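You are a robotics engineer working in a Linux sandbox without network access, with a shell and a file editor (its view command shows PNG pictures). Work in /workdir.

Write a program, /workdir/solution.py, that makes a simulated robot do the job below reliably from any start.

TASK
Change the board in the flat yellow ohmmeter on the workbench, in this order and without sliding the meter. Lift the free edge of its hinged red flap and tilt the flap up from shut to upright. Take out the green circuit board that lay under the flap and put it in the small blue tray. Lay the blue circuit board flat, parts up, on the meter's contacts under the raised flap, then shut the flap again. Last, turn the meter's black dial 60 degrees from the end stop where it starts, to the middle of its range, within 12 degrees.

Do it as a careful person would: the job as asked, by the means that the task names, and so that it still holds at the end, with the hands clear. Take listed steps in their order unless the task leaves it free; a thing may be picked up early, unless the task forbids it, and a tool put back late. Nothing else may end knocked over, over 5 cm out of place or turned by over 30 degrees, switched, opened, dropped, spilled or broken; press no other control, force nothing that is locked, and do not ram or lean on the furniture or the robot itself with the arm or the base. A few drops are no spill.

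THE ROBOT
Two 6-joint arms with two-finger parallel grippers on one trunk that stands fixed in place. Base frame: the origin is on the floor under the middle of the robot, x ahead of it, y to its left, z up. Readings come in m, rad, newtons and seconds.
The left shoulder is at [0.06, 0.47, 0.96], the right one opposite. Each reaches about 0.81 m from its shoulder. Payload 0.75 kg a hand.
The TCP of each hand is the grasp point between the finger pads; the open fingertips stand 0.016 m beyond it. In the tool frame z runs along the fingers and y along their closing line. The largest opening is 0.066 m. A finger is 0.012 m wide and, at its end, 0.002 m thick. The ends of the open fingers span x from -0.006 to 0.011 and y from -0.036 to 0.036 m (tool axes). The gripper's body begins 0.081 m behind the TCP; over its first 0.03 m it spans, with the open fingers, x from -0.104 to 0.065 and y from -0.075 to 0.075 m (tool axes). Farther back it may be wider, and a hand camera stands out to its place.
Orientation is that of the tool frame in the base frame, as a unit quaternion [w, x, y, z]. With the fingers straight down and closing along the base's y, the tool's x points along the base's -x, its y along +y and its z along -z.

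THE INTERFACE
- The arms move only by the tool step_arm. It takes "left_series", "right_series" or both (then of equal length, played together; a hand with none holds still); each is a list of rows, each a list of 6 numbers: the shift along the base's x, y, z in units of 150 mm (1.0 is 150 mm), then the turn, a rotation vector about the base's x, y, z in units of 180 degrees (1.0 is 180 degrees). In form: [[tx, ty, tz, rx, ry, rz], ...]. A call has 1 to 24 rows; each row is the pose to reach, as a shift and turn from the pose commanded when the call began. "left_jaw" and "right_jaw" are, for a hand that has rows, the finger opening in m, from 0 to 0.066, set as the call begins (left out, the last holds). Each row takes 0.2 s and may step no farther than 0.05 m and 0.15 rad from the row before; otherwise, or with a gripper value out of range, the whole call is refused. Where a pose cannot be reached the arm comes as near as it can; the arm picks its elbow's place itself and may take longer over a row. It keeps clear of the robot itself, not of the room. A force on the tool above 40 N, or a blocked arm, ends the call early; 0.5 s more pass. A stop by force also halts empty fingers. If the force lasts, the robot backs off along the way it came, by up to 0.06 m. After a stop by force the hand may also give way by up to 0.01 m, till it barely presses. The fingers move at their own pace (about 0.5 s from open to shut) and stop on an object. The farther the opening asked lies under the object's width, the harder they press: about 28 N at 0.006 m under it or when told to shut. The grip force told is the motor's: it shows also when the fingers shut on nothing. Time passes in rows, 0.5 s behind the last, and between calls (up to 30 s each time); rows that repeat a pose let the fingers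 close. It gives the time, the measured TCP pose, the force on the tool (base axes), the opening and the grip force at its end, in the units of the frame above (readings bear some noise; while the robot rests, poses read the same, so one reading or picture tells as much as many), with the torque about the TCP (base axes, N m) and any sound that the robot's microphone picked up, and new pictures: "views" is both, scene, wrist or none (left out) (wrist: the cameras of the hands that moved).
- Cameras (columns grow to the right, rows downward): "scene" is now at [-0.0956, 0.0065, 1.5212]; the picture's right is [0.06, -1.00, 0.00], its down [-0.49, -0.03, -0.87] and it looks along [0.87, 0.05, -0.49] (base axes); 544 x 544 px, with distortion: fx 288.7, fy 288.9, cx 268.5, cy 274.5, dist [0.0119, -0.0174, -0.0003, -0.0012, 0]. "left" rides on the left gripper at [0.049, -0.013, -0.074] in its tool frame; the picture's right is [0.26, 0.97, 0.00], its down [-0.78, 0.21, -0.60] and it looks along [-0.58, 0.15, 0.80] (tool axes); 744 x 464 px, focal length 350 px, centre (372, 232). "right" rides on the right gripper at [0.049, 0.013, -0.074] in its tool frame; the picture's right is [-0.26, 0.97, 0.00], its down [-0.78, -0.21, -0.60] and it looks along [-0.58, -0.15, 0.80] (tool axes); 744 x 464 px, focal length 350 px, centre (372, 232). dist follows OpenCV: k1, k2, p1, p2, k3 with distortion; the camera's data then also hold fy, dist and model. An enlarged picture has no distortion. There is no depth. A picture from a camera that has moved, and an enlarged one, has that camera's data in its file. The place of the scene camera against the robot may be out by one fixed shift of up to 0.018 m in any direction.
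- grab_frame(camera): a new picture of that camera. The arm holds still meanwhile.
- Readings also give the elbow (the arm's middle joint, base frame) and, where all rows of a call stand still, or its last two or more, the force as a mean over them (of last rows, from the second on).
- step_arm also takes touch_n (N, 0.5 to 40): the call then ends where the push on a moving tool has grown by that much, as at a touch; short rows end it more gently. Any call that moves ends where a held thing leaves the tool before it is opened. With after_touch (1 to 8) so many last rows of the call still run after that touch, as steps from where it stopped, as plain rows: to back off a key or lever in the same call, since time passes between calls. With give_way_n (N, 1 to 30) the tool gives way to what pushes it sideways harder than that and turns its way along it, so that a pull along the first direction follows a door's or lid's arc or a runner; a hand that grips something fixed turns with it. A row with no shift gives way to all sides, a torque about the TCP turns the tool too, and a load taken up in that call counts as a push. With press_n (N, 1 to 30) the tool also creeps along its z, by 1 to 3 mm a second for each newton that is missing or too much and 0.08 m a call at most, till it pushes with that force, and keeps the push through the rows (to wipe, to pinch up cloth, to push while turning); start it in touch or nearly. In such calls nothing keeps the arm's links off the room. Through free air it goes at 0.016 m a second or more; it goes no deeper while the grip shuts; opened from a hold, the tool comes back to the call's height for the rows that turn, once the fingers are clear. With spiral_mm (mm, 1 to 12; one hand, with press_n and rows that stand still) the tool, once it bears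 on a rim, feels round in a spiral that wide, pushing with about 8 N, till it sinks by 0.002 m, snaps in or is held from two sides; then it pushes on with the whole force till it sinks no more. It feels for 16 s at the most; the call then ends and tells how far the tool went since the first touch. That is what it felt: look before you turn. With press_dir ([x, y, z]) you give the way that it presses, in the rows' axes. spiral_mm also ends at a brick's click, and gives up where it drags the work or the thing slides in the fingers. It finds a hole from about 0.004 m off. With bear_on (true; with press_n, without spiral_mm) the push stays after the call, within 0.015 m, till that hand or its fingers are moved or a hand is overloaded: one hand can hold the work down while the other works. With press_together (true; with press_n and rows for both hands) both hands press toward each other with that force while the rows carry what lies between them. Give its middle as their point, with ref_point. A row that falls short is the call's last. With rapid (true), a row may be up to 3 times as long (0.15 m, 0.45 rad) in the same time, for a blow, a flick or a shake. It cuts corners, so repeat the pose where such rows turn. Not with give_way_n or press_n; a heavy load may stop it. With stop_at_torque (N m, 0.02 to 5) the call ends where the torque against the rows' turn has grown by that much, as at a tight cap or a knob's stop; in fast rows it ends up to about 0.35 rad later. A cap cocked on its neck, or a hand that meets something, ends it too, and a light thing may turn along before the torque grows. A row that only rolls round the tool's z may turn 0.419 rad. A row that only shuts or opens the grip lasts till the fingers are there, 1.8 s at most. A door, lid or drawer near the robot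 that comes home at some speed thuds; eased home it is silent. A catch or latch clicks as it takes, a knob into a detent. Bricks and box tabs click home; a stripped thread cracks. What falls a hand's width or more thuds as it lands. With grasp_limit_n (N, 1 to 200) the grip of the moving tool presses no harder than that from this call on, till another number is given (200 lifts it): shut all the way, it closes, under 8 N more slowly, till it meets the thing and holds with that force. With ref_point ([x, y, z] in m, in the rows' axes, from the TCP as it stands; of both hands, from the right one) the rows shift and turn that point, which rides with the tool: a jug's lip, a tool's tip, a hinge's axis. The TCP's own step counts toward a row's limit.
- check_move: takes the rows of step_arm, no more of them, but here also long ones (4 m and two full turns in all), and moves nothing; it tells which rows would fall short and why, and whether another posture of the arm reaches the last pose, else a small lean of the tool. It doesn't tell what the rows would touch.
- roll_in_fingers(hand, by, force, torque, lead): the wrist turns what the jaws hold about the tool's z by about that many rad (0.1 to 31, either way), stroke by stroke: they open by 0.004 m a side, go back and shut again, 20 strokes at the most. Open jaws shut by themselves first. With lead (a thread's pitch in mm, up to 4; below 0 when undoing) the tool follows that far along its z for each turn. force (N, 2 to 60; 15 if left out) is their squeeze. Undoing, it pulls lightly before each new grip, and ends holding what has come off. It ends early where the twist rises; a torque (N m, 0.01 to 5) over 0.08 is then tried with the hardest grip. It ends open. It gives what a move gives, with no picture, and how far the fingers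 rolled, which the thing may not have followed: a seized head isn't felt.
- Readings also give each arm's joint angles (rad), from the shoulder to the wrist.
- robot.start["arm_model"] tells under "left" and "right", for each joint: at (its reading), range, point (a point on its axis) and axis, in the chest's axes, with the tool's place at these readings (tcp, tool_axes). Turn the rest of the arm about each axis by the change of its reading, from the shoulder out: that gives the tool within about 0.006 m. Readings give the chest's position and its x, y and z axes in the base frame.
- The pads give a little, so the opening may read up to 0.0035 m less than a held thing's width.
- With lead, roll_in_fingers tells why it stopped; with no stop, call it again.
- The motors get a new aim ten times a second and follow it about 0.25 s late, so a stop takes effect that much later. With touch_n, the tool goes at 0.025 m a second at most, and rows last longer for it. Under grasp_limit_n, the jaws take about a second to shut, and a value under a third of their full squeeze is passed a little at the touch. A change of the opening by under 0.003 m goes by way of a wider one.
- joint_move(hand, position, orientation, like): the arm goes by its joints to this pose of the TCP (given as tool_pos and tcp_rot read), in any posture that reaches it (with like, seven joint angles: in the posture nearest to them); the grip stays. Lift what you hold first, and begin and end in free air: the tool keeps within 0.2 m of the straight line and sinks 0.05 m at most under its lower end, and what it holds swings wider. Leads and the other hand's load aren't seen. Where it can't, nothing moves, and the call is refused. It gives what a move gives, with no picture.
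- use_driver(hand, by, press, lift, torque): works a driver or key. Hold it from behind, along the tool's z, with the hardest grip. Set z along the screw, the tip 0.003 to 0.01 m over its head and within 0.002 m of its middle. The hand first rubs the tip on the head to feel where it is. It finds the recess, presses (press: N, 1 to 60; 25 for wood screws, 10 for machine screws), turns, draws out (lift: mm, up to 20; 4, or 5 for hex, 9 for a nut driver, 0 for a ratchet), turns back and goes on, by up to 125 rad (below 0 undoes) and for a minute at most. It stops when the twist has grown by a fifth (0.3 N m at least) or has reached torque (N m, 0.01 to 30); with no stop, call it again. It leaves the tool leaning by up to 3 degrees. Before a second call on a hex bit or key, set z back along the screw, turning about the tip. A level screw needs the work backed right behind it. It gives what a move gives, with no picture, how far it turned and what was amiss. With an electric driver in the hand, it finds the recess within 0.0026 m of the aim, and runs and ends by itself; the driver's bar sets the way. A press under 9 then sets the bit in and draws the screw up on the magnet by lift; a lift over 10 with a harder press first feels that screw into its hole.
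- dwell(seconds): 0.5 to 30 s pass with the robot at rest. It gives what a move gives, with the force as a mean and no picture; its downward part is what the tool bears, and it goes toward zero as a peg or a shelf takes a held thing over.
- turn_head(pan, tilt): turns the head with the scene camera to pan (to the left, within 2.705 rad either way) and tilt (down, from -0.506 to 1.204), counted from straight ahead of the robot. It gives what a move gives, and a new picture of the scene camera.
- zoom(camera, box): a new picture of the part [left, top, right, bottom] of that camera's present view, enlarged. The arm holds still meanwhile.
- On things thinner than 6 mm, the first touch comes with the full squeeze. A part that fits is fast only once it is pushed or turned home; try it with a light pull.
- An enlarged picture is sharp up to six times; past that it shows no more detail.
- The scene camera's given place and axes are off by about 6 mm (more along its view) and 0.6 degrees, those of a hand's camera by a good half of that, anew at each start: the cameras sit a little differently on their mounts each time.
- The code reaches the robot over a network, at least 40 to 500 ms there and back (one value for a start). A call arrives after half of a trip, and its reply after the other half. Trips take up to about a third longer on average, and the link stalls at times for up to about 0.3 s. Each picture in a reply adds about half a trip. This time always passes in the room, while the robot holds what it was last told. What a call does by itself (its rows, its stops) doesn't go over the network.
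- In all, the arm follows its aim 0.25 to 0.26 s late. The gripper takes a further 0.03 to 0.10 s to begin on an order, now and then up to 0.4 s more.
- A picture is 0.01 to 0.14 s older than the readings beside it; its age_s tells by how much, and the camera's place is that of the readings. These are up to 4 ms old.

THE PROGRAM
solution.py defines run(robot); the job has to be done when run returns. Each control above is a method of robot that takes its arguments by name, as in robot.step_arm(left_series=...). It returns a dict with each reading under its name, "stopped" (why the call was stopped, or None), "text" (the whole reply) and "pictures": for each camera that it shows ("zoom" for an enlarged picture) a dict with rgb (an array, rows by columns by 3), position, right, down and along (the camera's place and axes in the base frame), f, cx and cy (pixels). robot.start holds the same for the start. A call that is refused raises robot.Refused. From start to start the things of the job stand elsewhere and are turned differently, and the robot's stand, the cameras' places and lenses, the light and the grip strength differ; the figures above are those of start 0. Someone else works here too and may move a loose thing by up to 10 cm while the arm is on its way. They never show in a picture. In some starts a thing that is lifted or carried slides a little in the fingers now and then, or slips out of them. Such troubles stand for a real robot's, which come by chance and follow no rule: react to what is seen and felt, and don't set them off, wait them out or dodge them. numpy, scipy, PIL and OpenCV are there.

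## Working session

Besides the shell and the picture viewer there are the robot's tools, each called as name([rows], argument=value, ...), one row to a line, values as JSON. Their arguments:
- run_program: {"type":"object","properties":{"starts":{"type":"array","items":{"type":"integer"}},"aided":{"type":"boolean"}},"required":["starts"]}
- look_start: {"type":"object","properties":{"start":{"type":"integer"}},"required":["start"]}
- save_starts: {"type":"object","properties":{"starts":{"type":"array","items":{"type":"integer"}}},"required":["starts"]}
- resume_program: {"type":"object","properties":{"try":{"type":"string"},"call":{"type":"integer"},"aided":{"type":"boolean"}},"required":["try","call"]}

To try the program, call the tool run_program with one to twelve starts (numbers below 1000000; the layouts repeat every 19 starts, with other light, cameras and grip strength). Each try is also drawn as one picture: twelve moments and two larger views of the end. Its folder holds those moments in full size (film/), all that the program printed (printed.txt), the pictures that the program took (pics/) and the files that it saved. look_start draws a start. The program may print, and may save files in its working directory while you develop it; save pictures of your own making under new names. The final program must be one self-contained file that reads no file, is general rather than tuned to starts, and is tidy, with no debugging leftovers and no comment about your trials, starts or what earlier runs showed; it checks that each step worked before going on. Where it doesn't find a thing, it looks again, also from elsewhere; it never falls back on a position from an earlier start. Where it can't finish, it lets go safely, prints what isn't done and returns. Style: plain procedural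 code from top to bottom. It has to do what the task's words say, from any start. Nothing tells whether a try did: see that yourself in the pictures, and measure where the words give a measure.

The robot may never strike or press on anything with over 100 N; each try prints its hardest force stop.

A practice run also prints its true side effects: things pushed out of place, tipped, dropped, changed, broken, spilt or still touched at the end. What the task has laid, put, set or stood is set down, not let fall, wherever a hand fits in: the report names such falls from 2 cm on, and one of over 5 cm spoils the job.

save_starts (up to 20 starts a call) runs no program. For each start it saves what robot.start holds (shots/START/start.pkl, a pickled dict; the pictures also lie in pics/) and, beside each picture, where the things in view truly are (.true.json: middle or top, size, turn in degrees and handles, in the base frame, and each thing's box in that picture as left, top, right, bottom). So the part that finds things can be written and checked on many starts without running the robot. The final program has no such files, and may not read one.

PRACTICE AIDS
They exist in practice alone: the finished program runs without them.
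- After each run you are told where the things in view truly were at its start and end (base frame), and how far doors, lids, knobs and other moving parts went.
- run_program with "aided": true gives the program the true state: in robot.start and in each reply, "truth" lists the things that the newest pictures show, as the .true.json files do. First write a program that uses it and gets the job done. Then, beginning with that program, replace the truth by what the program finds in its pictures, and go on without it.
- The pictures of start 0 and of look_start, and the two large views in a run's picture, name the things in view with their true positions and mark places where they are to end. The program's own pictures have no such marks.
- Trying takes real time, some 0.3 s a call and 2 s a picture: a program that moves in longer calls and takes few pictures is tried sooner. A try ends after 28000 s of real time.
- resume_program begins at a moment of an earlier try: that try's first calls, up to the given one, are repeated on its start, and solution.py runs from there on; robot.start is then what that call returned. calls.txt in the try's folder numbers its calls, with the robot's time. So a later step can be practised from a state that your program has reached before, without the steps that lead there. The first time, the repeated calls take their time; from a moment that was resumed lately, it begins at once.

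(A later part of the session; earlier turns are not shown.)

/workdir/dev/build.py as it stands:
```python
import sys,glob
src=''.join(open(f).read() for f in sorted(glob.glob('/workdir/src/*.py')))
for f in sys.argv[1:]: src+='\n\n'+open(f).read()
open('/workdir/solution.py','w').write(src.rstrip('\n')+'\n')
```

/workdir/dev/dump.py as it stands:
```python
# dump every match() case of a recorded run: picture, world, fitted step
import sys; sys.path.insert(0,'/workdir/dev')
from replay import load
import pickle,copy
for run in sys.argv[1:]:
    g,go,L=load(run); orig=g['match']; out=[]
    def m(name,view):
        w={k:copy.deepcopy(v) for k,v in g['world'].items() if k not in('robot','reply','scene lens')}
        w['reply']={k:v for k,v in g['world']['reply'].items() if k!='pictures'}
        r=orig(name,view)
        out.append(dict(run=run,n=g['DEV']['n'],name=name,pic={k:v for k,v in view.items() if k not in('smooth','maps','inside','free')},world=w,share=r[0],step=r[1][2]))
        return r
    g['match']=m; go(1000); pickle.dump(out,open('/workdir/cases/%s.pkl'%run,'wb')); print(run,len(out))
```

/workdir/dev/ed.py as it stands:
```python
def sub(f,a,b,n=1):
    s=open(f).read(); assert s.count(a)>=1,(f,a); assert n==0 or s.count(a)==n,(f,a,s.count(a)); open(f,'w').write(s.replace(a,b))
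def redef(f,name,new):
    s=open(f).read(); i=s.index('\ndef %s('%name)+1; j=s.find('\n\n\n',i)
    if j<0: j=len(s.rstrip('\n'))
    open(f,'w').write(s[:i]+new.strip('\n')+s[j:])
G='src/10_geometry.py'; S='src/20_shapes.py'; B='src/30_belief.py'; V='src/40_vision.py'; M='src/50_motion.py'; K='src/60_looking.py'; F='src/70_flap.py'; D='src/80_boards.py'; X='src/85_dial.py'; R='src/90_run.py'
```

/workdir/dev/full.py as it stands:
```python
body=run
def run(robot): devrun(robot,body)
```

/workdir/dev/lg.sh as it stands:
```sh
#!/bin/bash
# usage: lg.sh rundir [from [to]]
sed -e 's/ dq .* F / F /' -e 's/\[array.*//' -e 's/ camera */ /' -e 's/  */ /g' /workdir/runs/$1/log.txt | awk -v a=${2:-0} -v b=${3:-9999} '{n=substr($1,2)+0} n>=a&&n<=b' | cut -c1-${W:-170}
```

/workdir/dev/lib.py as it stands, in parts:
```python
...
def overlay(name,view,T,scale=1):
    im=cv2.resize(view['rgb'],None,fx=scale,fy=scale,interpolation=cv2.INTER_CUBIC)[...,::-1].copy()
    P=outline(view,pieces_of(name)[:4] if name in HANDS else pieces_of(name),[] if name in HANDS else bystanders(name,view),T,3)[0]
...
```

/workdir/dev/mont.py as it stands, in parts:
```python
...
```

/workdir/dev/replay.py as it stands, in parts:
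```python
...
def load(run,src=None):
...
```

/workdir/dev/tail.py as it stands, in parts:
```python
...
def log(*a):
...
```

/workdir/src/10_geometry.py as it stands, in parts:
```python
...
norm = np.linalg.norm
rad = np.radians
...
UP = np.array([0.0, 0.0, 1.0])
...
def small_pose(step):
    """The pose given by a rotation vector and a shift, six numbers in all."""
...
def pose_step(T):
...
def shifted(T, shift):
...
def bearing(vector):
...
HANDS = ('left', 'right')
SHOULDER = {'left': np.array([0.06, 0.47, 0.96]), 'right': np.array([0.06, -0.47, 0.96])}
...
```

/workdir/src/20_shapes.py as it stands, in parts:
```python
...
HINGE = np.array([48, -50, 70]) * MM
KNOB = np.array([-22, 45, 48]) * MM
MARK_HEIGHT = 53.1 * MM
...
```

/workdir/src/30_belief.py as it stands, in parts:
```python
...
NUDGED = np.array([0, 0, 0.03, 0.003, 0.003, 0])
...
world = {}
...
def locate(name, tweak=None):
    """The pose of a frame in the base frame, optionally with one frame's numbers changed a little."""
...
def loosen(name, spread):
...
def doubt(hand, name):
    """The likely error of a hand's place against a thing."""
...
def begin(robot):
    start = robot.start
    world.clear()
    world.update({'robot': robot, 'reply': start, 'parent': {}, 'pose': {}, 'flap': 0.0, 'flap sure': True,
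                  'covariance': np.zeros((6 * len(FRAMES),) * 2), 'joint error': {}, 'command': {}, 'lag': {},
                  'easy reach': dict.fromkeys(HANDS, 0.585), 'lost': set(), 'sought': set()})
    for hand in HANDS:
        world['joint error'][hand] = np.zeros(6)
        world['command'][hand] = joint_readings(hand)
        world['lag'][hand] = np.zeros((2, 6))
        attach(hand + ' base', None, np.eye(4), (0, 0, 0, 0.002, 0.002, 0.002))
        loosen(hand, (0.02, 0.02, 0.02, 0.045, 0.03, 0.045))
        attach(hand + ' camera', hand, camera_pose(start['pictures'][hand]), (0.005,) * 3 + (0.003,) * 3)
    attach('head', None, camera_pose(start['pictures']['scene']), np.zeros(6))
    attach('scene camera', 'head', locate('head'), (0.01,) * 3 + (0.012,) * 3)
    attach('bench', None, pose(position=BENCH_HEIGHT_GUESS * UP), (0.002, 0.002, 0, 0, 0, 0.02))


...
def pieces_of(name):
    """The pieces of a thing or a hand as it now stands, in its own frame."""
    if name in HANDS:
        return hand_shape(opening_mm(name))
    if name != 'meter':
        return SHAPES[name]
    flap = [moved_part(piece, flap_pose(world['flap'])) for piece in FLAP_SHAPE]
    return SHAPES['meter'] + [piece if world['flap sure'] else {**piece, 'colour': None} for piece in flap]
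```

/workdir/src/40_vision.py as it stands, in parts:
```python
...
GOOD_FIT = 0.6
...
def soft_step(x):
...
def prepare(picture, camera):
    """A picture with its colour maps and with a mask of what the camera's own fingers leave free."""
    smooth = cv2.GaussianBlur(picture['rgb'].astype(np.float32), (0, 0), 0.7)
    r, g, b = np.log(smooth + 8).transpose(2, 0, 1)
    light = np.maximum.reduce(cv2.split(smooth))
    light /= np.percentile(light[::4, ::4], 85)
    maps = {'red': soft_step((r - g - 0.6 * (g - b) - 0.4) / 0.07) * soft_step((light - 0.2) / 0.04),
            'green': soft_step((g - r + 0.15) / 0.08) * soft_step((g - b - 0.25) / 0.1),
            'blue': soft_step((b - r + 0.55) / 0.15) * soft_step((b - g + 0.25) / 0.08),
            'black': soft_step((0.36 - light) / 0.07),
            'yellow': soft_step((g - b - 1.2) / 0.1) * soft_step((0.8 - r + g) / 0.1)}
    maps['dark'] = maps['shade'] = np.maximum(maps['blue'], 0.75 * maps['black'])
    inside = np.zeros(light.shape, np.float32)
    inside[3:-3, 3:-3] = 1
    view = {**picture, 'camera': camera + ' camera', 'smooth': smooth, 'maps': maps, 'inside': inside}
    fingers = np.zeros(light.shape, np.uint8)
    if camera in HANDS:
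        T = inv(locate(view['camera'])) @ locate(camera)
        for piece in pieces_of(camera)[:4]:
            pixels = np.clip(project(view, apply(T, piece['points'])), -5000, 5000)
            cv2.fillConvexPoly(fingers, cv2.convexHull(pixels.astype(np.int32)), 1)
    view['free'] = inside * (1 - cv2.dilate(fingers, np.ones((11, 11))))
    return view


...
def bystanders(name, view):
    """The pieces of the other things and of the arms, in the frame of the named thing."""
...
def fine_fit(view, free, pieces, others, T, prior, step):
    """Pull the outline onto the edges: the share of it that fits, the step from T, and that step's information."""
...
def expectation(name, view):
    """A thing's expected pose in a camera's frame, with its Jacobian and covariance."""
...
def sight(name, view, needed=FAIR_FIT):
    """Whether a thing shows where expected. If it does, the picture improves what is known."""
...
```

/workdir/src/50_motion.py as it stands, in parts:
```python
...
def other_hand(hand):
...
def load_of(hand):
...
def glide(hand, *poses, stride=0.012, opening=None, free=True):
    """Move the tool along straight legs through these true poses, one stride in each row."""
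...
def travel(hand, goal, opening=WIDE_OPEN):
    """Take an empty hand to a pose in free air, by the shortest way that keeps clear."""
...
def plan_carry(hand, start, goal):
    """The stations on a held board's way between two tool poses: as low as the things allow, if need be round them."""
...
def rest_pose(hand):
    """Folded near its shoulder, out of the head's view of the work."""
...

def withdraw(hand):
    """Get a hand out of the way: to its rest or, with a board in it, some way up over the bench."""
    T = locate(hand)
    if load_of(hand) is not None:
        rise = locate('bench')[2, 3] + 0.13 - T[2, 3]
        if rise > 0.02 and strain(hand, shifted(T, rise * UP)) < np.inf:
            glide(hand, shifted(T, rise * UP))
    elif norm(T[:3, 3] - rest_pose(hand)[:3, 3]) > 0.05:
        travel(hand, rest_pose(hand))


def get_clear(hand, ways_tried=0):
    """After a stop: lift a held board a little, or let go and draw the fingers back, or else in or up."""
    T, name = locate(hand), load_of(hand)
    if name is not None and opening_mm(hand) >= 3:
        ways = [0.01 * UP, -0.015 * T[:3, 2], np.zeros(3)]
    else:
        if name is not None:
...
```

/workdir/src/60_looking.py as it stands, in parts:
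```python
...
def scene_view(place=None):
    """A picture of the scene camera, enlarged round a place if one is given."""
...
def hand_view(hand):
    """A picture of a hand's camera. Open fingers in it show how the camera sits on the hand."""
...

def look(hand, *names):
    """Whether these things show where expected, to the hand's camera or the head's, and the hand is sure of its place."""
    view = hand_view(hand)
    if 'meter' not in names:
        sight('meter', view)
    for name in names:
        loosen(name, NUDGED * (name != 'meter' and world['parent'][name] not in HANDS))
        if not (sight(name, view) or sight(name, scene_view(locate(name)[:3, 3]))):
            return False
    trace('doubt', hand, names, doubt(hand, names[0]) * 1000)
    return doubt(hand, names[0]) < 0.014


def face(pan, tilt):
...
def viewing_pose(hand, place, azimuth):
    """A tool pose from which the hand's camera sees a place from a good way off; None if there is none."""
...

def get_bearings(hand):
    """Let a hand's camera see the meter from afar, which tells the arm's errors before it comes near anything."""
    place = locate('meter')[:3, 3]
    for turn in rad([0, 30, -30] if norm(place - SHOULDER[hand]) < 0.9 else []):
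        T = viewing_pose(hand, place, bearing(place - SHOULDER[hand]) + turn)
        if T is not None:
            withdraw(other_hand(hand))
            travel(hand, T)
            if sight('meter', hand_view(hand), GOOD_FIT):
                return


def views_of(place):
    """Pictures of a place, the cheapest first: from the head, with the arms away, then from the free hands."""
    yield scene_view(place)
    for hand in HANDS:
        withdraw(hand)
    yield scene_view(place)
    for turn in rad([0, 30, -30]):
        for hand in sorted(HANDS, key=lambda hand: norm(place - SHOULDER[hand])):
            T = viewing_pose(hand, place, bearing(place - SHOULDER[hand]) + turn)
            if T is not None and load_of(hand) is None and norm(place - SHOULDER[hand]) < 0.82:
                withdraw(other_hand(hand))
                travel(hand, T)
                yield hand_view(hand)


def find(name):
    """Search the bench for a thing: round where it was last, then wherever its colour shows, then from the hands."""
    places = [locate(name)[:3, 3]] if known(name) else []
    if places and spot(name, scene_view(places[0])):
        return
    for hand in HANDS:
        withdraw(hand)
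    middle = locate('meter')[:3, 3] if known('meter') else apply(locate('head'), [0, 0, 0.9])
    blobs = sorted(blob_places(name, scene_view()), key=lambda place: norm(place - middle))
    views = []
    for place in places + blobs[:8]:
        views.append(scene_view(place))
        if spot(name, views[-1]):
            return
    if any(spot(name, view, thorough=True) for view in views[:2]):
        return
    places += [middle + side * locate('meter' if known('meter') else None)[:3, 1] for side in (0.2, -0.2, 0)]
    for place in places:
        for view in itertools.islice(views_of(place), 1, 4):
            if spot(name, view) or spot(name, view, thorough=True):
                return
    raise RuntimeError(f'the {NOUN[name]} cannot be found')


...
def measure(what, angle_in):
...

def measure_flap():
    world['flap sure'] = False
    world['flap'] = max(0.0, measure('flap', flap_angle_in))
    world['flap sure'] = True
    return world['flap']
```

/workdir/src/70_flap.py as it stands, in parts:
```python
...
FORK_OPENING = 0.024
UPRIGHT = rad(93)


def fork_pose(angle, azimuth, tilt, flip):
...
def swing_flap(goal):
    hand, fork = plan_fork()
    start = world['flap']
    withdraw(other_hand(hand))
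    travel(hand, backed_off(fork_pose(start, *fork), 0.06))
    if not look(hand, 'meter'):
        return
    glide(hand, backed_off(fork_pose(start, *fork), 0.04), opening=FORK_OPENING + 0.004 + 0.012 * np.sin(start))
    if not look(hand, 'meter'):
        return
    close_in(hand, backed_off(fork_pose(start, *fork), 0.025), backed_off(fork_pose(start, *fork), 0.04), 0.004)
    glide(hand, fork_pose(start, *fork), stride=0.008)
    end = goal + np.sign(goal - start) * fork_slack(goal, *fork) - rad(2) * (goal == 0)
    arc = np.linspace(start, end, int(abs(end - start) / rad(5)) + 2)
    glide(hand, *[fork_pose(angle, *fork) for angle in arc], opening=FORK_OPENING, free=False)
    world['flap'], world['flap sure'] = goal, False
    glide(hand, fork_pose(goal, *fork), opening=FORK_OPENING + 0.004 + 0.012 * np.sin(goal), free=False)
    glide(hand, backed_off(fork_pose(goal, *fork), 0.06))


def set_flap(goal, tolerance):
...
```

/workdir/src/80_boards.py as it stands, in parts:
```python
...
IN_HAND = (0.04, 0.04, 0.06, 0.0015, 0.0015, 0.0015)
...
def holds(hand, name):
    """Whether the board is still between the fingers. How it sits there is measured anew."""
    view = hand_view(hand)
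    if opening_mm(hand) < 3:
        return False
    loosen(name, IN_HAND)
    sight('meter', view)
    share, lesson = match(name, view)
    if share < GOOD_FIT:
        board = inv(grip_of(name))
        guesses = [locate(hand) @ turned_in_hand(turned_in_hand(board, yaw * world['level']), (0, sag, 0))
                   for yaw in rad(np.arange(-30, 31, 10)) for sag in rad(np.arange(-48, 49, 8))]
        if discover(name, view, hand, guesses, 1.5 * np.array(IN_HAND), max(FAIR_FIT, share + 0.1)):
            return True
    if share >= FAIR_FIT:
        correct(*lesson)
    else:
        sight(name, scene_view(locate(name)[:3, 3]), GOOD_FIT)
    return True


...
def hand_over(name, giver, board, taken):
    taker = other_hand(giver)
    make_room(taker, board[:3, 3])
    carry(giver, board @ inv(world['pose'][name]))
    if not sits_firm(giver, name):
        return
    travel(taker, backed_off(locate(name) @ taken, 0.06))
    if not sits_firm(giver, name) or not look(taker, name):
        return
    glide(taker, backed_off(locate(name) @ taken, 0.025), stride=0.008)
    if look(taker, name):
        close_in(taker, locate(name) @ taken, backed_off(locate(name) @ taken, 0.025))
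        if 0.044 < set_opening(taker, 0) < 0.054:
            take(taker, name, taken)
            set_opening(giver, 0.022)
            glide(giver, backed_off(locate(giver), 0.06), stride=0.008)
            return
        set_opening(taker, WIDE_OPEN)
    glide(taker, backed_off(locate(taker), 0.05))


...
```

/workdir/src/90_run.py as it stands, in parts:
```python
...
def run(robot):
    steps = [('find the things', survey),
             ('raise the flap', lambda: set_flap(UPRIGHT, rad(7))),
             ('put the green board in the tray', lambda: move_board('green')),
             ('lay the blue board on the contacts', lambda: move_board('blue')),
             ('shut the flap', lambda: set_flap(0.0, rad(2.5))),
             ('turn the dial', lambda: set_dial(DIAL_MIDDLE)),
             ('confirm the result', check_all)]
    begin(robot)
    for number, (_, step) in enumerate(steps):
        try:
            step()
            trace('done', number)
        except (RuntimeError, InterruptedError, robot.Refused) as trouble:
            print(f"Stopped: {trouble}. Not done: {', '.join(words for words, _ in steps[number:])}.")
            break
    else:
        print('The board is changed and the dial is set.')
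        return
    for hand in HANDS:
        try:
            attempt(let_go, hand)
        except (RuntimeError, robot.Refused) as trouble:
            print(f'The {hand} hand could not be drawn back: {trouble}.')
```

```bash
cd /workdir; cat > dev/c5.py <<'EOF'
# share at the right pose and at wrong poses, for the dumped cases, with the present src
exec(open('/workdir/dev/lib.py').read())
def trace(*a): pass
def cases(pat='*'):
    for f in sorted(glob.glob('/workdir/cases/%s.pkl'%pat)):
        for c in pickle.load(open(f,'rb')): yield c
def setup(c):
    world.clear(); world.update(c['world']); view=prepare(c['pic'],c['pic']['camera'].split()[0]); name=c['name']
    T,_,prior=expectation(name,view)
    fit=(view,view['inside'],pieces_of(name)[:4],[],T,prior) if name in HANDS else (view,view['free'],pieces_of(name),bystanders(name,view),T,prior)
    return view,fit
def evaluate(variants,pat='*'):
    rows=[]
    for c in cases(pat):
        if c['share']<0.3: continue
        rng=np.random.default_rng(c['n']); a=rng.uniform(0,6.28); off=np.r_[0,0,rng.normal()*0.1,0.012*np.cos(a),0.012*np.sin(a),0]
        r=[]
        for v in variants:
            v(); view,fit=setup(c)
            s,st,_=fine_fit(*fit,c['step'])
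            w=fine_fit(*fit[:4],fit[4]@small_pose(c['step'])@small_pose(off),np.diag(np.square([.01]*3+[.001]*3)),np.zeros(6))[0] if c['name'] not in HANDS else 0
            r.append((s,w,norm((st-c['step'])[3:])*1000))
        rows.append((c['run'][-2:],c['n'],'hand' if c['name'] in HANDS else c['name'],view['camera'][0]=='s',np.array(r)))
    for name in('meter','green','blue','tray','hand'):
        for sc in(False,True):
            R=np.array([r[4] for r in rows if r[2]==name and r[3]==sc])
            if len(R): print('%-5s %s n=%3d'%(name,'scene' if sc else 'hand ',len(R)),*['| p10 %.2f med %.2f wrong p90 %.2f max %.2f d %.1f'%(np.percentile(R[:,i,0],10),np.median(R[:,i,0]),np.percentile(R[:,i,1],90),R[:,i,1].max(),np.percentile(R[:,i,2],90)) for i in range(len(variants))])
    return rows
EOF
cat > /tmp/t.py <<'EOF'
exec(open('/workdir/dev/c5.py').read())
P0=prepare
def mk(f):
    def v():
        def p(pic,cam):
            view=P0(pic,cam); light=np.maximum.reduce(cv2.split(view['smooth'])); light/=np.percentile(light[::4,::4],85)
            f(view,light); return view
        globals()['prepare']=p
    return v
def a(view,light): pass
def b(view,light): view['maps']['black']=np.clip(-np.log(light+0.02)/1.4,0,1).astype(np.float32)
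def c(view,light): view['maps']['black']=np.clip(-np.log(light+0.02)/1.0,0,1.6).astype(np.float32)
evaluate([mk(a),mk(b),mk(c)])
EOF
time python3 /tmp/t.py
```

```text
meter hand  n= 95 | p10 0.46 med 0.66 wrong p90 0.35 max 0.69 d 0.1 | p10 0.58 med 0.73 wrong p90 0.37 max 0.78 d 0.6 | p10 0.61 med 0.73 wrong p90 0.36 max 0.78 d 0.5
meter scene n= 46 | p10 0.77 med 0.85 wrong p90 0.22 max 0.44 d 0.0 | p10 0.77 med 0.85 wrong p90 0.29 max 0.44 d 0.0 | p10 0.77 med 0.85 wrong p90 0.23 max 0.44 d 0.0
green hand  n= 38 | p10 0.58 med 0.67 wrong p90 0.23 max 0.38 d 0.1 | p10 0.58 med 0.69 wrong p90 0.26 max 0.38 d 0.7 | p10 0.60 med 0.70 wrong p90 0.24 max 0.38 d 0.6
green scene n=  5 | p10 0.67 med 0.68 wrong p90 0.43 max 0.45 d 0.0 | p10 0.63 med 0.65 wrong p90 0.42 max 0.44 d 0.1 | p10 0.68 med 0.69 wrong p90 0.42 max 0.44 d 0.1
blue  hand  n= 20 | p10 0.72 med 0.79 wrong p90 0.29 max 0.42 d 0.0 | p10 0.72 med 0.80 wrong p90 0.29 max 0.45 d 0.3 | p10 0.72 med 0.81 wrong p90 0.30 max 0.45 d 0.3
blue  scene n=  8 | p10 0.77 med 0.81 wrong p90 0.22 max 0.32 d 0.1 | p10 0.77 med 0.81 wrong p90 0.21 max 0.31 d 0.1 | p10 0.77 med 0.82 wrong p90 0.20 max 0.32 d 0.1
tray  hand  n=  8 | p10 0.68 med 0.74 wrong p90 0.47 max 0.54 d 0.7 | p10 0.68 med 0.74 wrong p90 0.47 max 0.54 d 0.7 | p10 0.68 med 0.74 wrong p90 0.47 max 0.54 d 0.7
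tray  scene n=  8 | p10 0.72 med 0.75 wrong p90 0.14 max 0.20 d 0.2 | p10 0.72 med 0.75 wrong p90 0.14 max 0.20 d 0.2 | p10 0.72 med 0.75 wrong p90 0.14 max 0.20 d 0.2
hand  hand  n= 45 | p10 0.65 med 0.79 wrong p90 0.00 max 0.00 d 0.0 | p10 0.66 med 0.77 wrong p90 0.00 max 0.00 d 0.0 | p10 0.71 med 0.81 wrong p90 0.00 max 0.00 d 0.0
real	2m11.256s
user	2m8.160s
sys	0m2.244s
```

```bash
cd /workdir; r=runs/018_start88; W=120 dev/lg.sh 018_start88 38 56 | grep -v "left left\|right right"; W=120 dev/lg.sh 018_start88 90 104| grep -v "left left\|right right"; python3 dev/mont.py /tmp/m.png 3 0.8 $r/o043_green_l.jpg $r/o046_green_l.jpg $r/o047_green_s.jpg $r/o092_meter_r.jpg $r/o095_meter_r.jpg $r/o104_meter_s.jpg
```

```text
[38] sight meter right share 0.73 surprise 1.7 [-0.3 -3.7 -2.2 0.6 0.5 -0.4]
[38] sight green right share 0.70 surprise 0.7 [-19.9 -1.8 -2.9 0.7 1. 0.1]
[39] move right at [642.9 -26.7 869.3] miss [-2.6 -2.1 -9.4] F [-9.1, -10.3, 5.5] open 0.0066
[40] sight meter right share 0.79 surprise 2.0 [-1. -1.9 -0.3 -2.5 -0.8 -1.4]
[40] sight green right share 0.69 surprise 0.9 [18.8 -0.7 -3.9 0.1 -1.2 -0.1]
[41] move left at [597.9 56.5 892.8] miss [ 1.8 -1.2 -1.1] F [-16.0, 10.2, 4.9] open 0.0661
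[42] sight meter right share 0.75 surprise 1.7 [ 1.3 -2.8 0. 0.3 -0.4 0.5]
[42] sight green right share 0.71 surprise 0.1 [-0.1 -0.9 -0.5 0. -0.1 0. ]
[43] sight meter left share 0.53 surprise 2.4 [ 30.2 -19.9 -67.7 -23.9 3.6 -9.7]
[43] sight green left share 0.37 surprise 1.5 [ 8.4 -5.8 -3.1 -0.2 -0.5 0.3]
[44] sight green scene share 0.58 surprise 1.6 [-2.4 0.9 -4. 1. 0.5 -0. ]
[44] doubt left ('green',) 5.358066497335567
[45] move left at [604.6 36.6 870.7] miss [-2.7 0.4 -1. ] F [-19.8, 11.2, 4.5] open 0.0661
[46] sight meter left share 0.30 surprise 2.7 [ 2.5 -12.4 0.8 -0.1 -0.8 2.1]
[46] sight green left share 0.26 surprise 2.0 [ 2.5 -3.6 -11.6 0.3 2.4 1.1]
[47] sight green scene share 0.48 surprise 2.7 [-7.3 -3.9 1.4 0. -0.6 -1. ]
[48] move left at [586.7 68.7 900.3] miss [-0. -1.1 -0.3] F [17.2, -11.2, -7.0] open 0.0661
[48] state green right
[49] sight meter right share 0.62 surprise 1.3 [-1.3 -2.4 0.2 -0.3 0.3 -0.2]
[49] sight green right share 0.71 surprise 0.1 [ 1.1 0.4 1.8 -0.2 -0. -0. ]
[50] move left at [ 283.3 467.5 1119. ] miss [-1.4 -0.1 2.3] F [9.0, -0.5, 7.2] open 0.0661
[51] move right at [642.5 -21.2 874.3] miss [ 0.9 -0.1 -5.6] F [-11.2, -10.8, 0.0] open 0.0066
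[52] sight meter right share 0.84 surprise 1.0 [-1.9 -0.1 -3.4 -0.1 -0.3 -0.1]
[52] sight green right share 0.72 surprise 0.0 [-0. -0.4 0.1 0. -0. -0. ]
[53] move left at [596.4 65. 894.5] miss [ 1.3 0.8 -2.6] F [-14.9, 9.0, 3.9] open 0.0661
[54] sight meter right share 0.86 surprise 1.4 [-0.8 -1.2 -1.5 0.1 0.3 0.4]
[54] sight green right share 0.72 surprise 0.0 [-0.4 -0.6 0. 0. -0.1 0. ]
[55] sight meter left share 0.42 surprise 0.5 [-5. -2.1 -0.6 0.1 -1. 1.3]
[55] sight green left share 0.54 surprise 2.4 [ 21.2 -4.7 -27.5 -0.5 -7.7 0.5]
[55] doubt left ('green',) 1.8318309005612936
[56] move left at [607.9 40.6 879.5] miss [ 0.9 -0.2 2.6] F [-18.6, 11.7, 3.4] open 0.0661
[90] sight meter scene share 0.63 surprise 0.4 [-0.2 1.5 -0.3 -0.1 -0. 0.1]
[90] flap share 0.84 angle 89.0
[91] move right at [ 673.4 -232.7 955.9] miss [ 0.7 0.7 -5.1] F [-20.0, -4.8, 2.3] open 0.066
[92] sight meter right share 0.44 surprise 1.2 [ 6.3 -3.5 -12.2 3.5 -2.2 3.4]
[93] sight meter scene share 0.74 surprise 0.5 [-0. 0.7 -0.2 -0.2 -0.1 0. ]
[93] doubt right ('meter',) 7.091753030666884
[94] move right at [ 680.5 -216.2 954.5] miss [-0.3 0.3 0.3] F [-21.5, -4.6, 2.8] open 0.0398
[95] sight meter right share 0.42 surprise 1.1 [ 5.2 -4.1 -9.8 2.9 -2.1 2.9]
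[96] sight meter scene share 0.75 surprise 0.4 [-0.1 1.1 -0.1 0.1 0. 0. ]
[96] doubt right ('meter',) 7.167315491175685
[97] move right at [ 687.1 -205.2 950.3] miss [ 0.1 -1.4 1.3] F [-22.6, -5.8, 1.4] open 0.0398
[98] move right at [ 696.6 -182.8 939.8] miss [-0.5 -0.1 -0.6] F [-24.8, -7.0, 2.7] open 0.0398
[100] move right at [ 629.8 -180.2 868.5] miss [-0.3 1.7 3.8] F [-14.8, -4.3, 5.8] open 0.0242
[101] move right at [ 629. -182.3 867.5] miss [-0.5 -0.3 -4.2] F [17.8, 4.9, -8.8] open 0.0282
[102] move right at [ 604.9 -232.8 888.2] miss [-0.1 -0. -4. ] F [17.0, 4.1, -8.9] open 0.0282
[103] sight meter scene share 0.63 surprise 0.4 [-0.4 1. 0.5 0.2 0.1 0. ]
[103] flap share 0.77 angle -1.5
[103] meter@bench [ 654 -120 799] y0 t0 tray@bench [630 216 799] y4 t0 green@tray [630 217 803] y-86 t0 blue@meter [ 653
[103] SNAP step4
[104] sight meter scene share 0.73 surprise 0.5 [ 0.8 0.5 0.5 -0.4 -0.2 0.1]
[104] dial max 175 med 58 conc 1.00 angle 71.5
```

View /tmp/m.png

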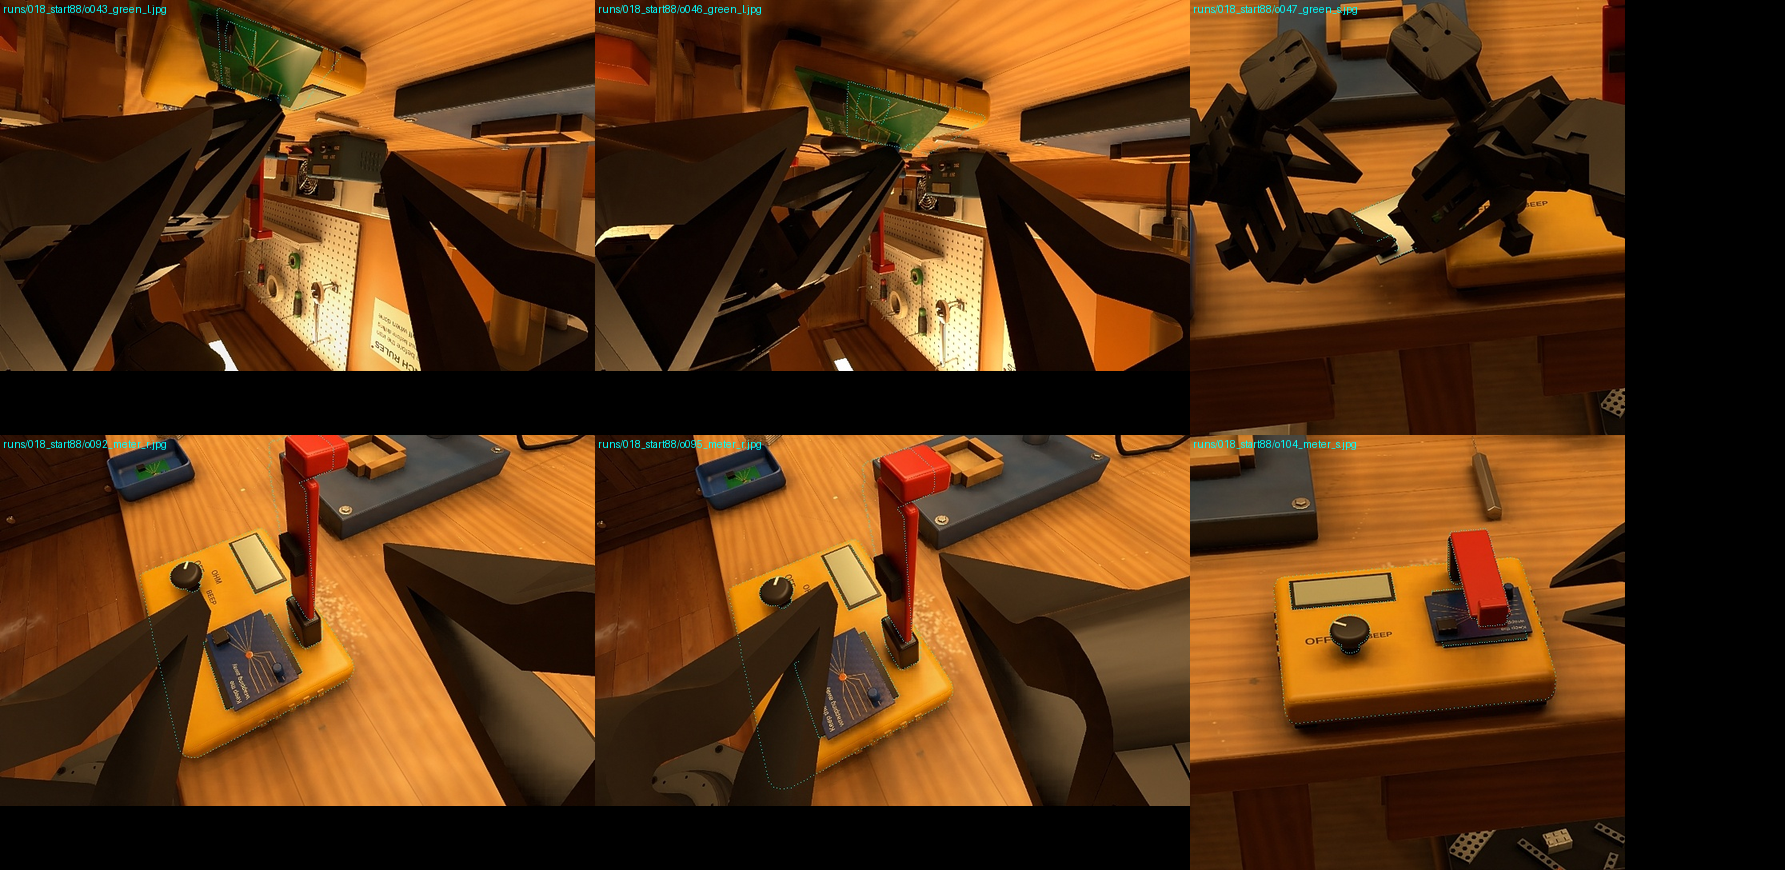

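```bash
cd /workdir; grep "meter  scene" runs/018_start88/log.txt | tr -s ' ' | cut -c1-110; cat > dev/d88.py <<'EOF'
import sys; sys.path.insert(0,'/workdir/dev')
from replay import load
import numpy as np, cv2, time
g,go,L=load('018_start88'); go(104)
globals().update({k:v for k,v in g.items() if not k.startswith('__')})
view=prepare(L[103][2]['pictures']['zoom'],'scene'); ims=[]
T,J,prior=expectation('meter',view); print(np.sqrt(np.diag(prior))*1000, pose_step(world['pose']['scene camera'])*1000, pose_step(world['pose']['bench'])*1000,pose_step(world['pose']['meter'])*1000)
for P in (prior,prior+np.diag(np.square([.01]*3+[.003]*3)),np.diag(np.square([.04]*3+[.02]*3))):
    fit=(view,view['free'],pieces_of('meter'),bystanders('meter',view),T,P)
    sh,st,_=fine_fit(*fit,np.zeros(6)); print(round(sh,2),st*1000); ims.append(cv2.resize(overlay('meter',view,T@small_pose(st))[100:400,80:480],None,fx=1.6,fy=1.6))
cv2.imwrite('/tmp/a0.png',np.hstack(ims))
EOF
python3 dev/d88.py
```

```text
[5] sight meter scene camera share 0.68 surprise 0.9 [ 8.7 0.8 -17.7 -4.3 1.7 6.6]
[18] sight meter scene camera share 0.64 surprise 2.3 [-2.6 2.2 1.3 7.2 -1.8 1.7]
[29] sight meter scene camera share 0.62 surprise 0.5 [-0.1 1.9 0.9 -0.3 -0. 0.3]
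[88] sight meter scene camera share 0.65 surprise 0.6 [-0. 2. 1.9 0.1 0.3 0. ]
[90] sight meter scene camera share 0.63 surprise 0.4 [-0.2 1.5 -0.3 -0.1 -0. 0.1]
[93] sight meter scene camera share 0.74 surprise 0.5 [-0. 0.7 -0.2 -0.2 -0.1 0. ]
[96] sight meter scene camera share 0.75 surprise 0.4 [-0.1 1.1 -0.1 0.1 0. 0. ]
[103] sight meter scene camera share 0.63 surprise 0.4 [-0.4 1. 0.5 0.2 0.1 0. ]
[104] sight meter scene camera share 0.73 surprise 0.5 [ 0.8 0.5 0.5 -0.4 -0.2 0.1]
[115] sight meter scene camera share 0.83 surprise 0.6 [ 0.3 -0.1 -5.1 -0.3 0.1 -0.1]
[118] sight meter scene camera share 0.74 surprise 1.3 [ 1.8 -1. -3.8 0.6 0.3 0.2]
[129] sight meter scene camera share 0.77 surprise 0.9 [ 0.6 0.3 -8.4 0.2 0.3 0. ]
[132] sight meter scene camera share 0.71 surprise 1.1 [ 1.9 -2.2 0.6 0.2 0.1 0.2]
[143] sight meter scene camera share 0.77 surprise 1.1 [ 1.2 0.8 5.4 -0.7 0.1 -0.2]
[146] sight meter scene camera share 0.74 surprise 0.9 [0.4 0.6 3.2 0.2 0. 0.2]
[147] sight meter scene camera share 0.66 surprise 0.6 [-1. 0.6 3.1 0.3 0.1 0.1]
[148] sight meter scene camera share 0.74 surprise 0.3 [ 0.5 0.3 0.6 -0.1 -0.1 0.1]
[3.3 3.4 4.9 0.7 0.4 0.5] [-1.4  1.4 -6.2  1.8 17.1 -6.3] [ -1.1  -0.5  -0.    0.    0.  799.1] [  -0.3    0.1  -13.3  653.6 -120.5   -0. ]
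0.73 [ 0.7  0.5  0.1 -0.1 -0.   0.1]
0.74 [ 3.6 -2.8 -0.  -1.   0.2  0.5]
0.83 [  3.7 -16.    0.6  -2.    0.3   1. ]
```

View /tmp/a0.png

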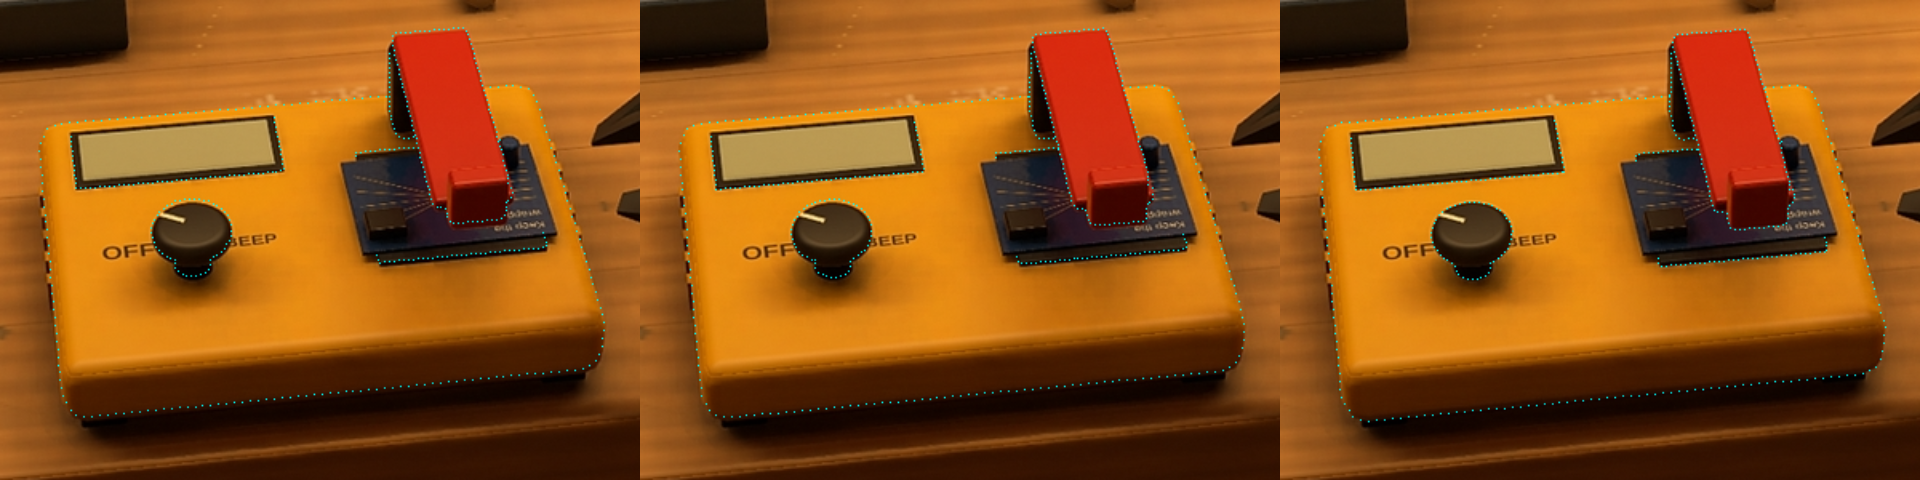

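```bash
cd /workdir; cat > /tmp/e.py <<'EOF'
exec(open('dev/ed.py').read())
sub(V,"""            'black': soft_step((0.36 - light) / 0.07),
""","""            'black': np.clip(-np.log(light + 0.02), 0, 1.6),
""")
sub(V,"np.maximum(maps['blue'], 0.75 * maps['black'])","np.maximum(maps['blue'], 0.75 * soft_step((0.36 - light) / 0.07))")
EOF
python3 /tmp/e.py; python3 dev/dump.py 018_start88 | tail -1; cat > /tmp/t.py <<'EOF'
exec(open('/workdir/dev/c5.py').read())
for c in cases():
    if c['name']!='meter' or c['pic']['camera'][0]!='s' or c['n']<14 or c['share']<0.5: continue
    view,fit=setup(c); s,st,_=fine_fit(*fit,c['step']); o=[]
    s2,st2,_=fine_fit(*fit[:5],np.diag(np.square([.04]*3+[.02]*3)),st)
    P=world['pose']['meter']
    for sh,step in((s,st),(s2,st2)):
        world['pose']['meter']=P@small_pose(step)
        a=(dial_angle_in if world['flap sure'] else flap_angle_in)(view); o.append('%.2f %s'%(sh,a if a is None else round(np.degrees(a),1)))
    print(c['run'][-2:],c['n'],'d' if world['flap sure'] else 'f',*o,end=' | ')
EOF
python3 /tmp/t.py
```

```text
018_start88 93
64 20 f 0.91 0.5 0.91 0.5 | 64 31 f 0.83 89.0 0.84 94.0 | 64 104 f 0.83 92.0 0.83 94.0 | 64 116 f 0.90 0.0 0.89 0.0 | 64 117 d 0.92 59.0 0.91 59.1 | 64 128 d 0.91 2.2 0.91 2.1 | 64 130 f 0.90 0.0 0.90 0.0 | 64 131 d 0.93 2.0 0.93 1.9 | 65 21 f 0.78 0.0 0.78 0.0 | 65 32 f 0.73 94.0 0.74 94.0 | 65 81 f 0.80 94.0 0.80 None | 65 93 f 0.76 0.5 0.76 0.5 | 65 94 d 0.80 60.7 0.80 60.5 | 65 100 d 0.79 59.2 0.80 57.6 | 65 108 d 0.76 None 0.82 None | 65 111 d 0.80 30.3 0.80 30.2 | 65 117 d 0.79 30.0 0.79 29.2 | 65 127 d 0.75 -3.5 0.76 -3.3 | 65 130 f 0.74 0.0 0.74 0.0 | 65 131 d 0.78 -2.1 0.78 -2.0 | 66 17 f 0.86 0.0 0.86 0.0 | 66 28 f 0.83 94.0 0.82 95.0 | 66 76 f 0.89 None 0.88 None | 66 78 f 0.81 94.0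 0.82 94.0 | 66 89 f 0.85 0.0 0.85 0.0 | 66 90 d 0.87 59.8 0.87 59.9 | 66 103 d 0.87 None 0.88 None | 66 106 d 0.87 29.8 0.87 29.8 | 66 121 d 0.86 None 0.86 None | 66 124 d 0.85 -0.2 0.85 -0.2 | 66 125 f 0.81 0.0 0.82 0.0 | 66 126 d 0.86 -0.2 0.86 -0.2 | 67 20 f 0.78 None 0.78 None | 67 22 f 0.88 0.5 0.88 0.5 | 67 33 f 0.83 93.0 0.83 93.0 | 67 84 f 0.87 93.0 0.86 93.0 | 67 96 f 0.89 0.5 0.88 0.5 | 67 97 d 0.85 59.2 0.85 59.3 | 67 110 d 0.86 2.7 0.86 2.8 | 67 112 f 0.90 0.5 0.91 0.0 | 67 113 d 0.88 2.2 0.88 2.2 | 88 18 f 0.65 -1.0 0.63 -1.5 | 88 29 f 0.63 88.0 0.74 95.5 | 88 88 f 0.66 None 0.67 None | 88 90 f 0.64 89.0 0.74 96.0 | 88 93 d 0.73 71.2 0.75 71.7 | 88 96 d 0.75 71.4 0.76 72.5 | 88 103 f 0.64 -1.5 0.64 -1.5 | 88 104 d 0.73 72.1 0.83 60.0 | 88 115 d 0.81 None 0.75 None | 88 118 d 0.75 42.9 0.87 36.8 | 88 129 d 0.77 None 0.77 None | 88 132 d 0.71 19.6 0.85 16.8 | 88 143 d 0.77 None 0.76 None | 88 146 d 0.74 -2.1 0.84 -1.9 | 88 147 f 0.66 -1.5 0.65 -1.0 | 88 148 d 0.74 -2.1 0.85 -2.0 | 
```

```bash
cd /workdir; cat > /tmp/e.py <<'EOF'
exec(open('dev/ed.py').read())
redef(K,'look','''
def look(hand, *names):
    """Whether these things show where expected, to the hand's camera or the head's, and the hand is sure of its place."""
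    view = hand_view(hand)
    for name in names:
        loosen(name, NUDGED * (name != 'meter' and world['parent'][name] not in HANDS))
    hidden = [name for name in names if not sight(name, view)]
    if 'meter' not in names:
        sight('meter', view, GOOD_FIT)
    seen = all(sight(name, scene_view(locate(name)[:3, 3])) for name in hidden)
    trace('doubt', hand, names, doubt(hand, names[0]) * 1000)
    return seen and doubt(hand, names[0]) < 0.014
''')
redef(K,'views_of','''
def views_of(place):
    """Pictures of a place, the cheapest first: from the head, then with the arms aside, then from the free hands."""
    yield scene_view(place)
    for hand in HANDS:
        withdraw(hand)
    yield scene_view(place)
    for hand, distance in itertools.product(HANDS, (0.18, -0.18)):
        if load_of(hand) is not None and hold_aside(hand, place, distance):
            yield scene_view(place)
    for turn in rad([0, 30, -30]):
        for hand in sorted(HANDS, key=lambda hand: norm(place - SHOULDER[hand])):
            T = viewing_pose(hand, place, bearing(place - SHOULDER[hand]) + turn)
            if T is not None and load_of(hand) is None:
                withdraw(other_hand(hand))
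                travel(hand, T)
                yield hand_view(hand)
''')
redef(K,'get_bearings','''
def get_bearings(hand):
    """Let a hand's camera see the meter from afar, which tells the arm's errors before it comes near anything."""
    place = locate('meter')[:3, 3]
    for turn in rad([0, 30, -30]):
        T = viewing_pose(hand, place, bearing(place - SHOULDER[hand]) + turn)
        if T is not None:
            withdraw(other_hand(hand))
            travel(hand, T)
            if sight('meter', hand_view(hand), GOOD_FIT):
                return
''')
sub(K,"itertools.islice(views_of(place), 1, 4)","itertools.islice(views_of(place), 1, 5)")
redef(K,'measure_flap','''
def measure_flap():
    world['flap shut'] = False
    angle = measure('flap', flap_angle_in)
    world['flap shut'] = angle < SHUT
    world['flap'] = 0.0 if world['flap shut'] else angle
    return world['flap']
''')
sub(B,"'flap sure': True","'flap shut': True")
sub(B,"piece if world['flap sure'] else","piece if world['flap shut'] else")
sub(B,'''    """The pieces of a thing or a hand as it now stands, in its own frame."""''','''    """The pieces of a thing or a hand as it now stands, in its own frame. Only a shut flap serves as a landmark."""''')
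sub(F,"world['flap'], world['flap sure'] = goal, False","world['flap'], world['flap shut'] = goal, False")
sub(F,"UPRIGHT = rad(93)\n","")
sub(S,"KNOB = np.array","UPRIGHT = rad(93)\nSHUT = rad(2.6)\nKNOB = np.array")
sub(R,"set_flap(UPRIGHT, rad(7))","set_flap(UPRIGHT, rad(9))")
sub(R,"set_flap(0.0, rad(2.5))","set_flap(0.0, SHUT)")
redef(M,'withdraw','''
def withdraw(hand):
    if load_of(hand) is None and norm(locate(hand)[:3, 3] - rest_pose(hand)[:3, 3]) > 0.05:
        travel(hand, rest_pose(hand))


def hold_aside(hand, place, distance):
    """Whether a held board could be taken along the bench to this distance from a place, toward the hand's own side."""
    T = locate(hand)
    along = locate('meter')[:3, 1] * (1 if hand == 'left' else -1)
    rise = max(0, locate('bench')[2, 3] + 0.07 - T[2, 3])
    goal = shifted(T, ((place - T[:3, 3]) @ along + distance) * along + rise * UP)
    stations = plan_carry(hand, T, goal)
    if stations is not None:
        glide(hand, *stations, stride=0.015)
    return stations is not None
''')
sub(D,"""    loosen(name, IN_HAND)
    sight('meter', view)
""","""    loosen(name, IN_HAND)
    sight('meter', view, GOOD_FIT)
""")
sub(D,"""    if look(taker, name):
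        close_in""","""    if look(taker, name) and doubt(taker, name) < 0.003:
        close_in""")
EOF
python3 /tmp/e.py; grep -n "flap sure" src/*.py; python3 dev/build.py dev/tail.py dev/full.py; cat > /tmp/t.py <<'EOF'
exec(open('/workdir/dev/p1.py').read().split("if __name__")[0])
setup(1); p=locate('meter')[:3,3]
print([viewing_pose('right',p,bearing(p-SHOULDER['right'])+t) is None for t in rad([0,30,-30])])
for i in (7,8,15,18):
    setup(i); p=locate('tray')[:3,3]; print(i,[None if T is None else T[:3,3].round(2) for t in rad([0,30,-30]) for T in [viewing_pose('right',p,bearing(p-SHOULDER['right'])+t)]])
EOF
python3 /tmp/t.py
```

```text
[True, True, True]
7 [None, None, None]
8 [None, None, None]
15 [None, None, None]
18 [None, None, None]
```

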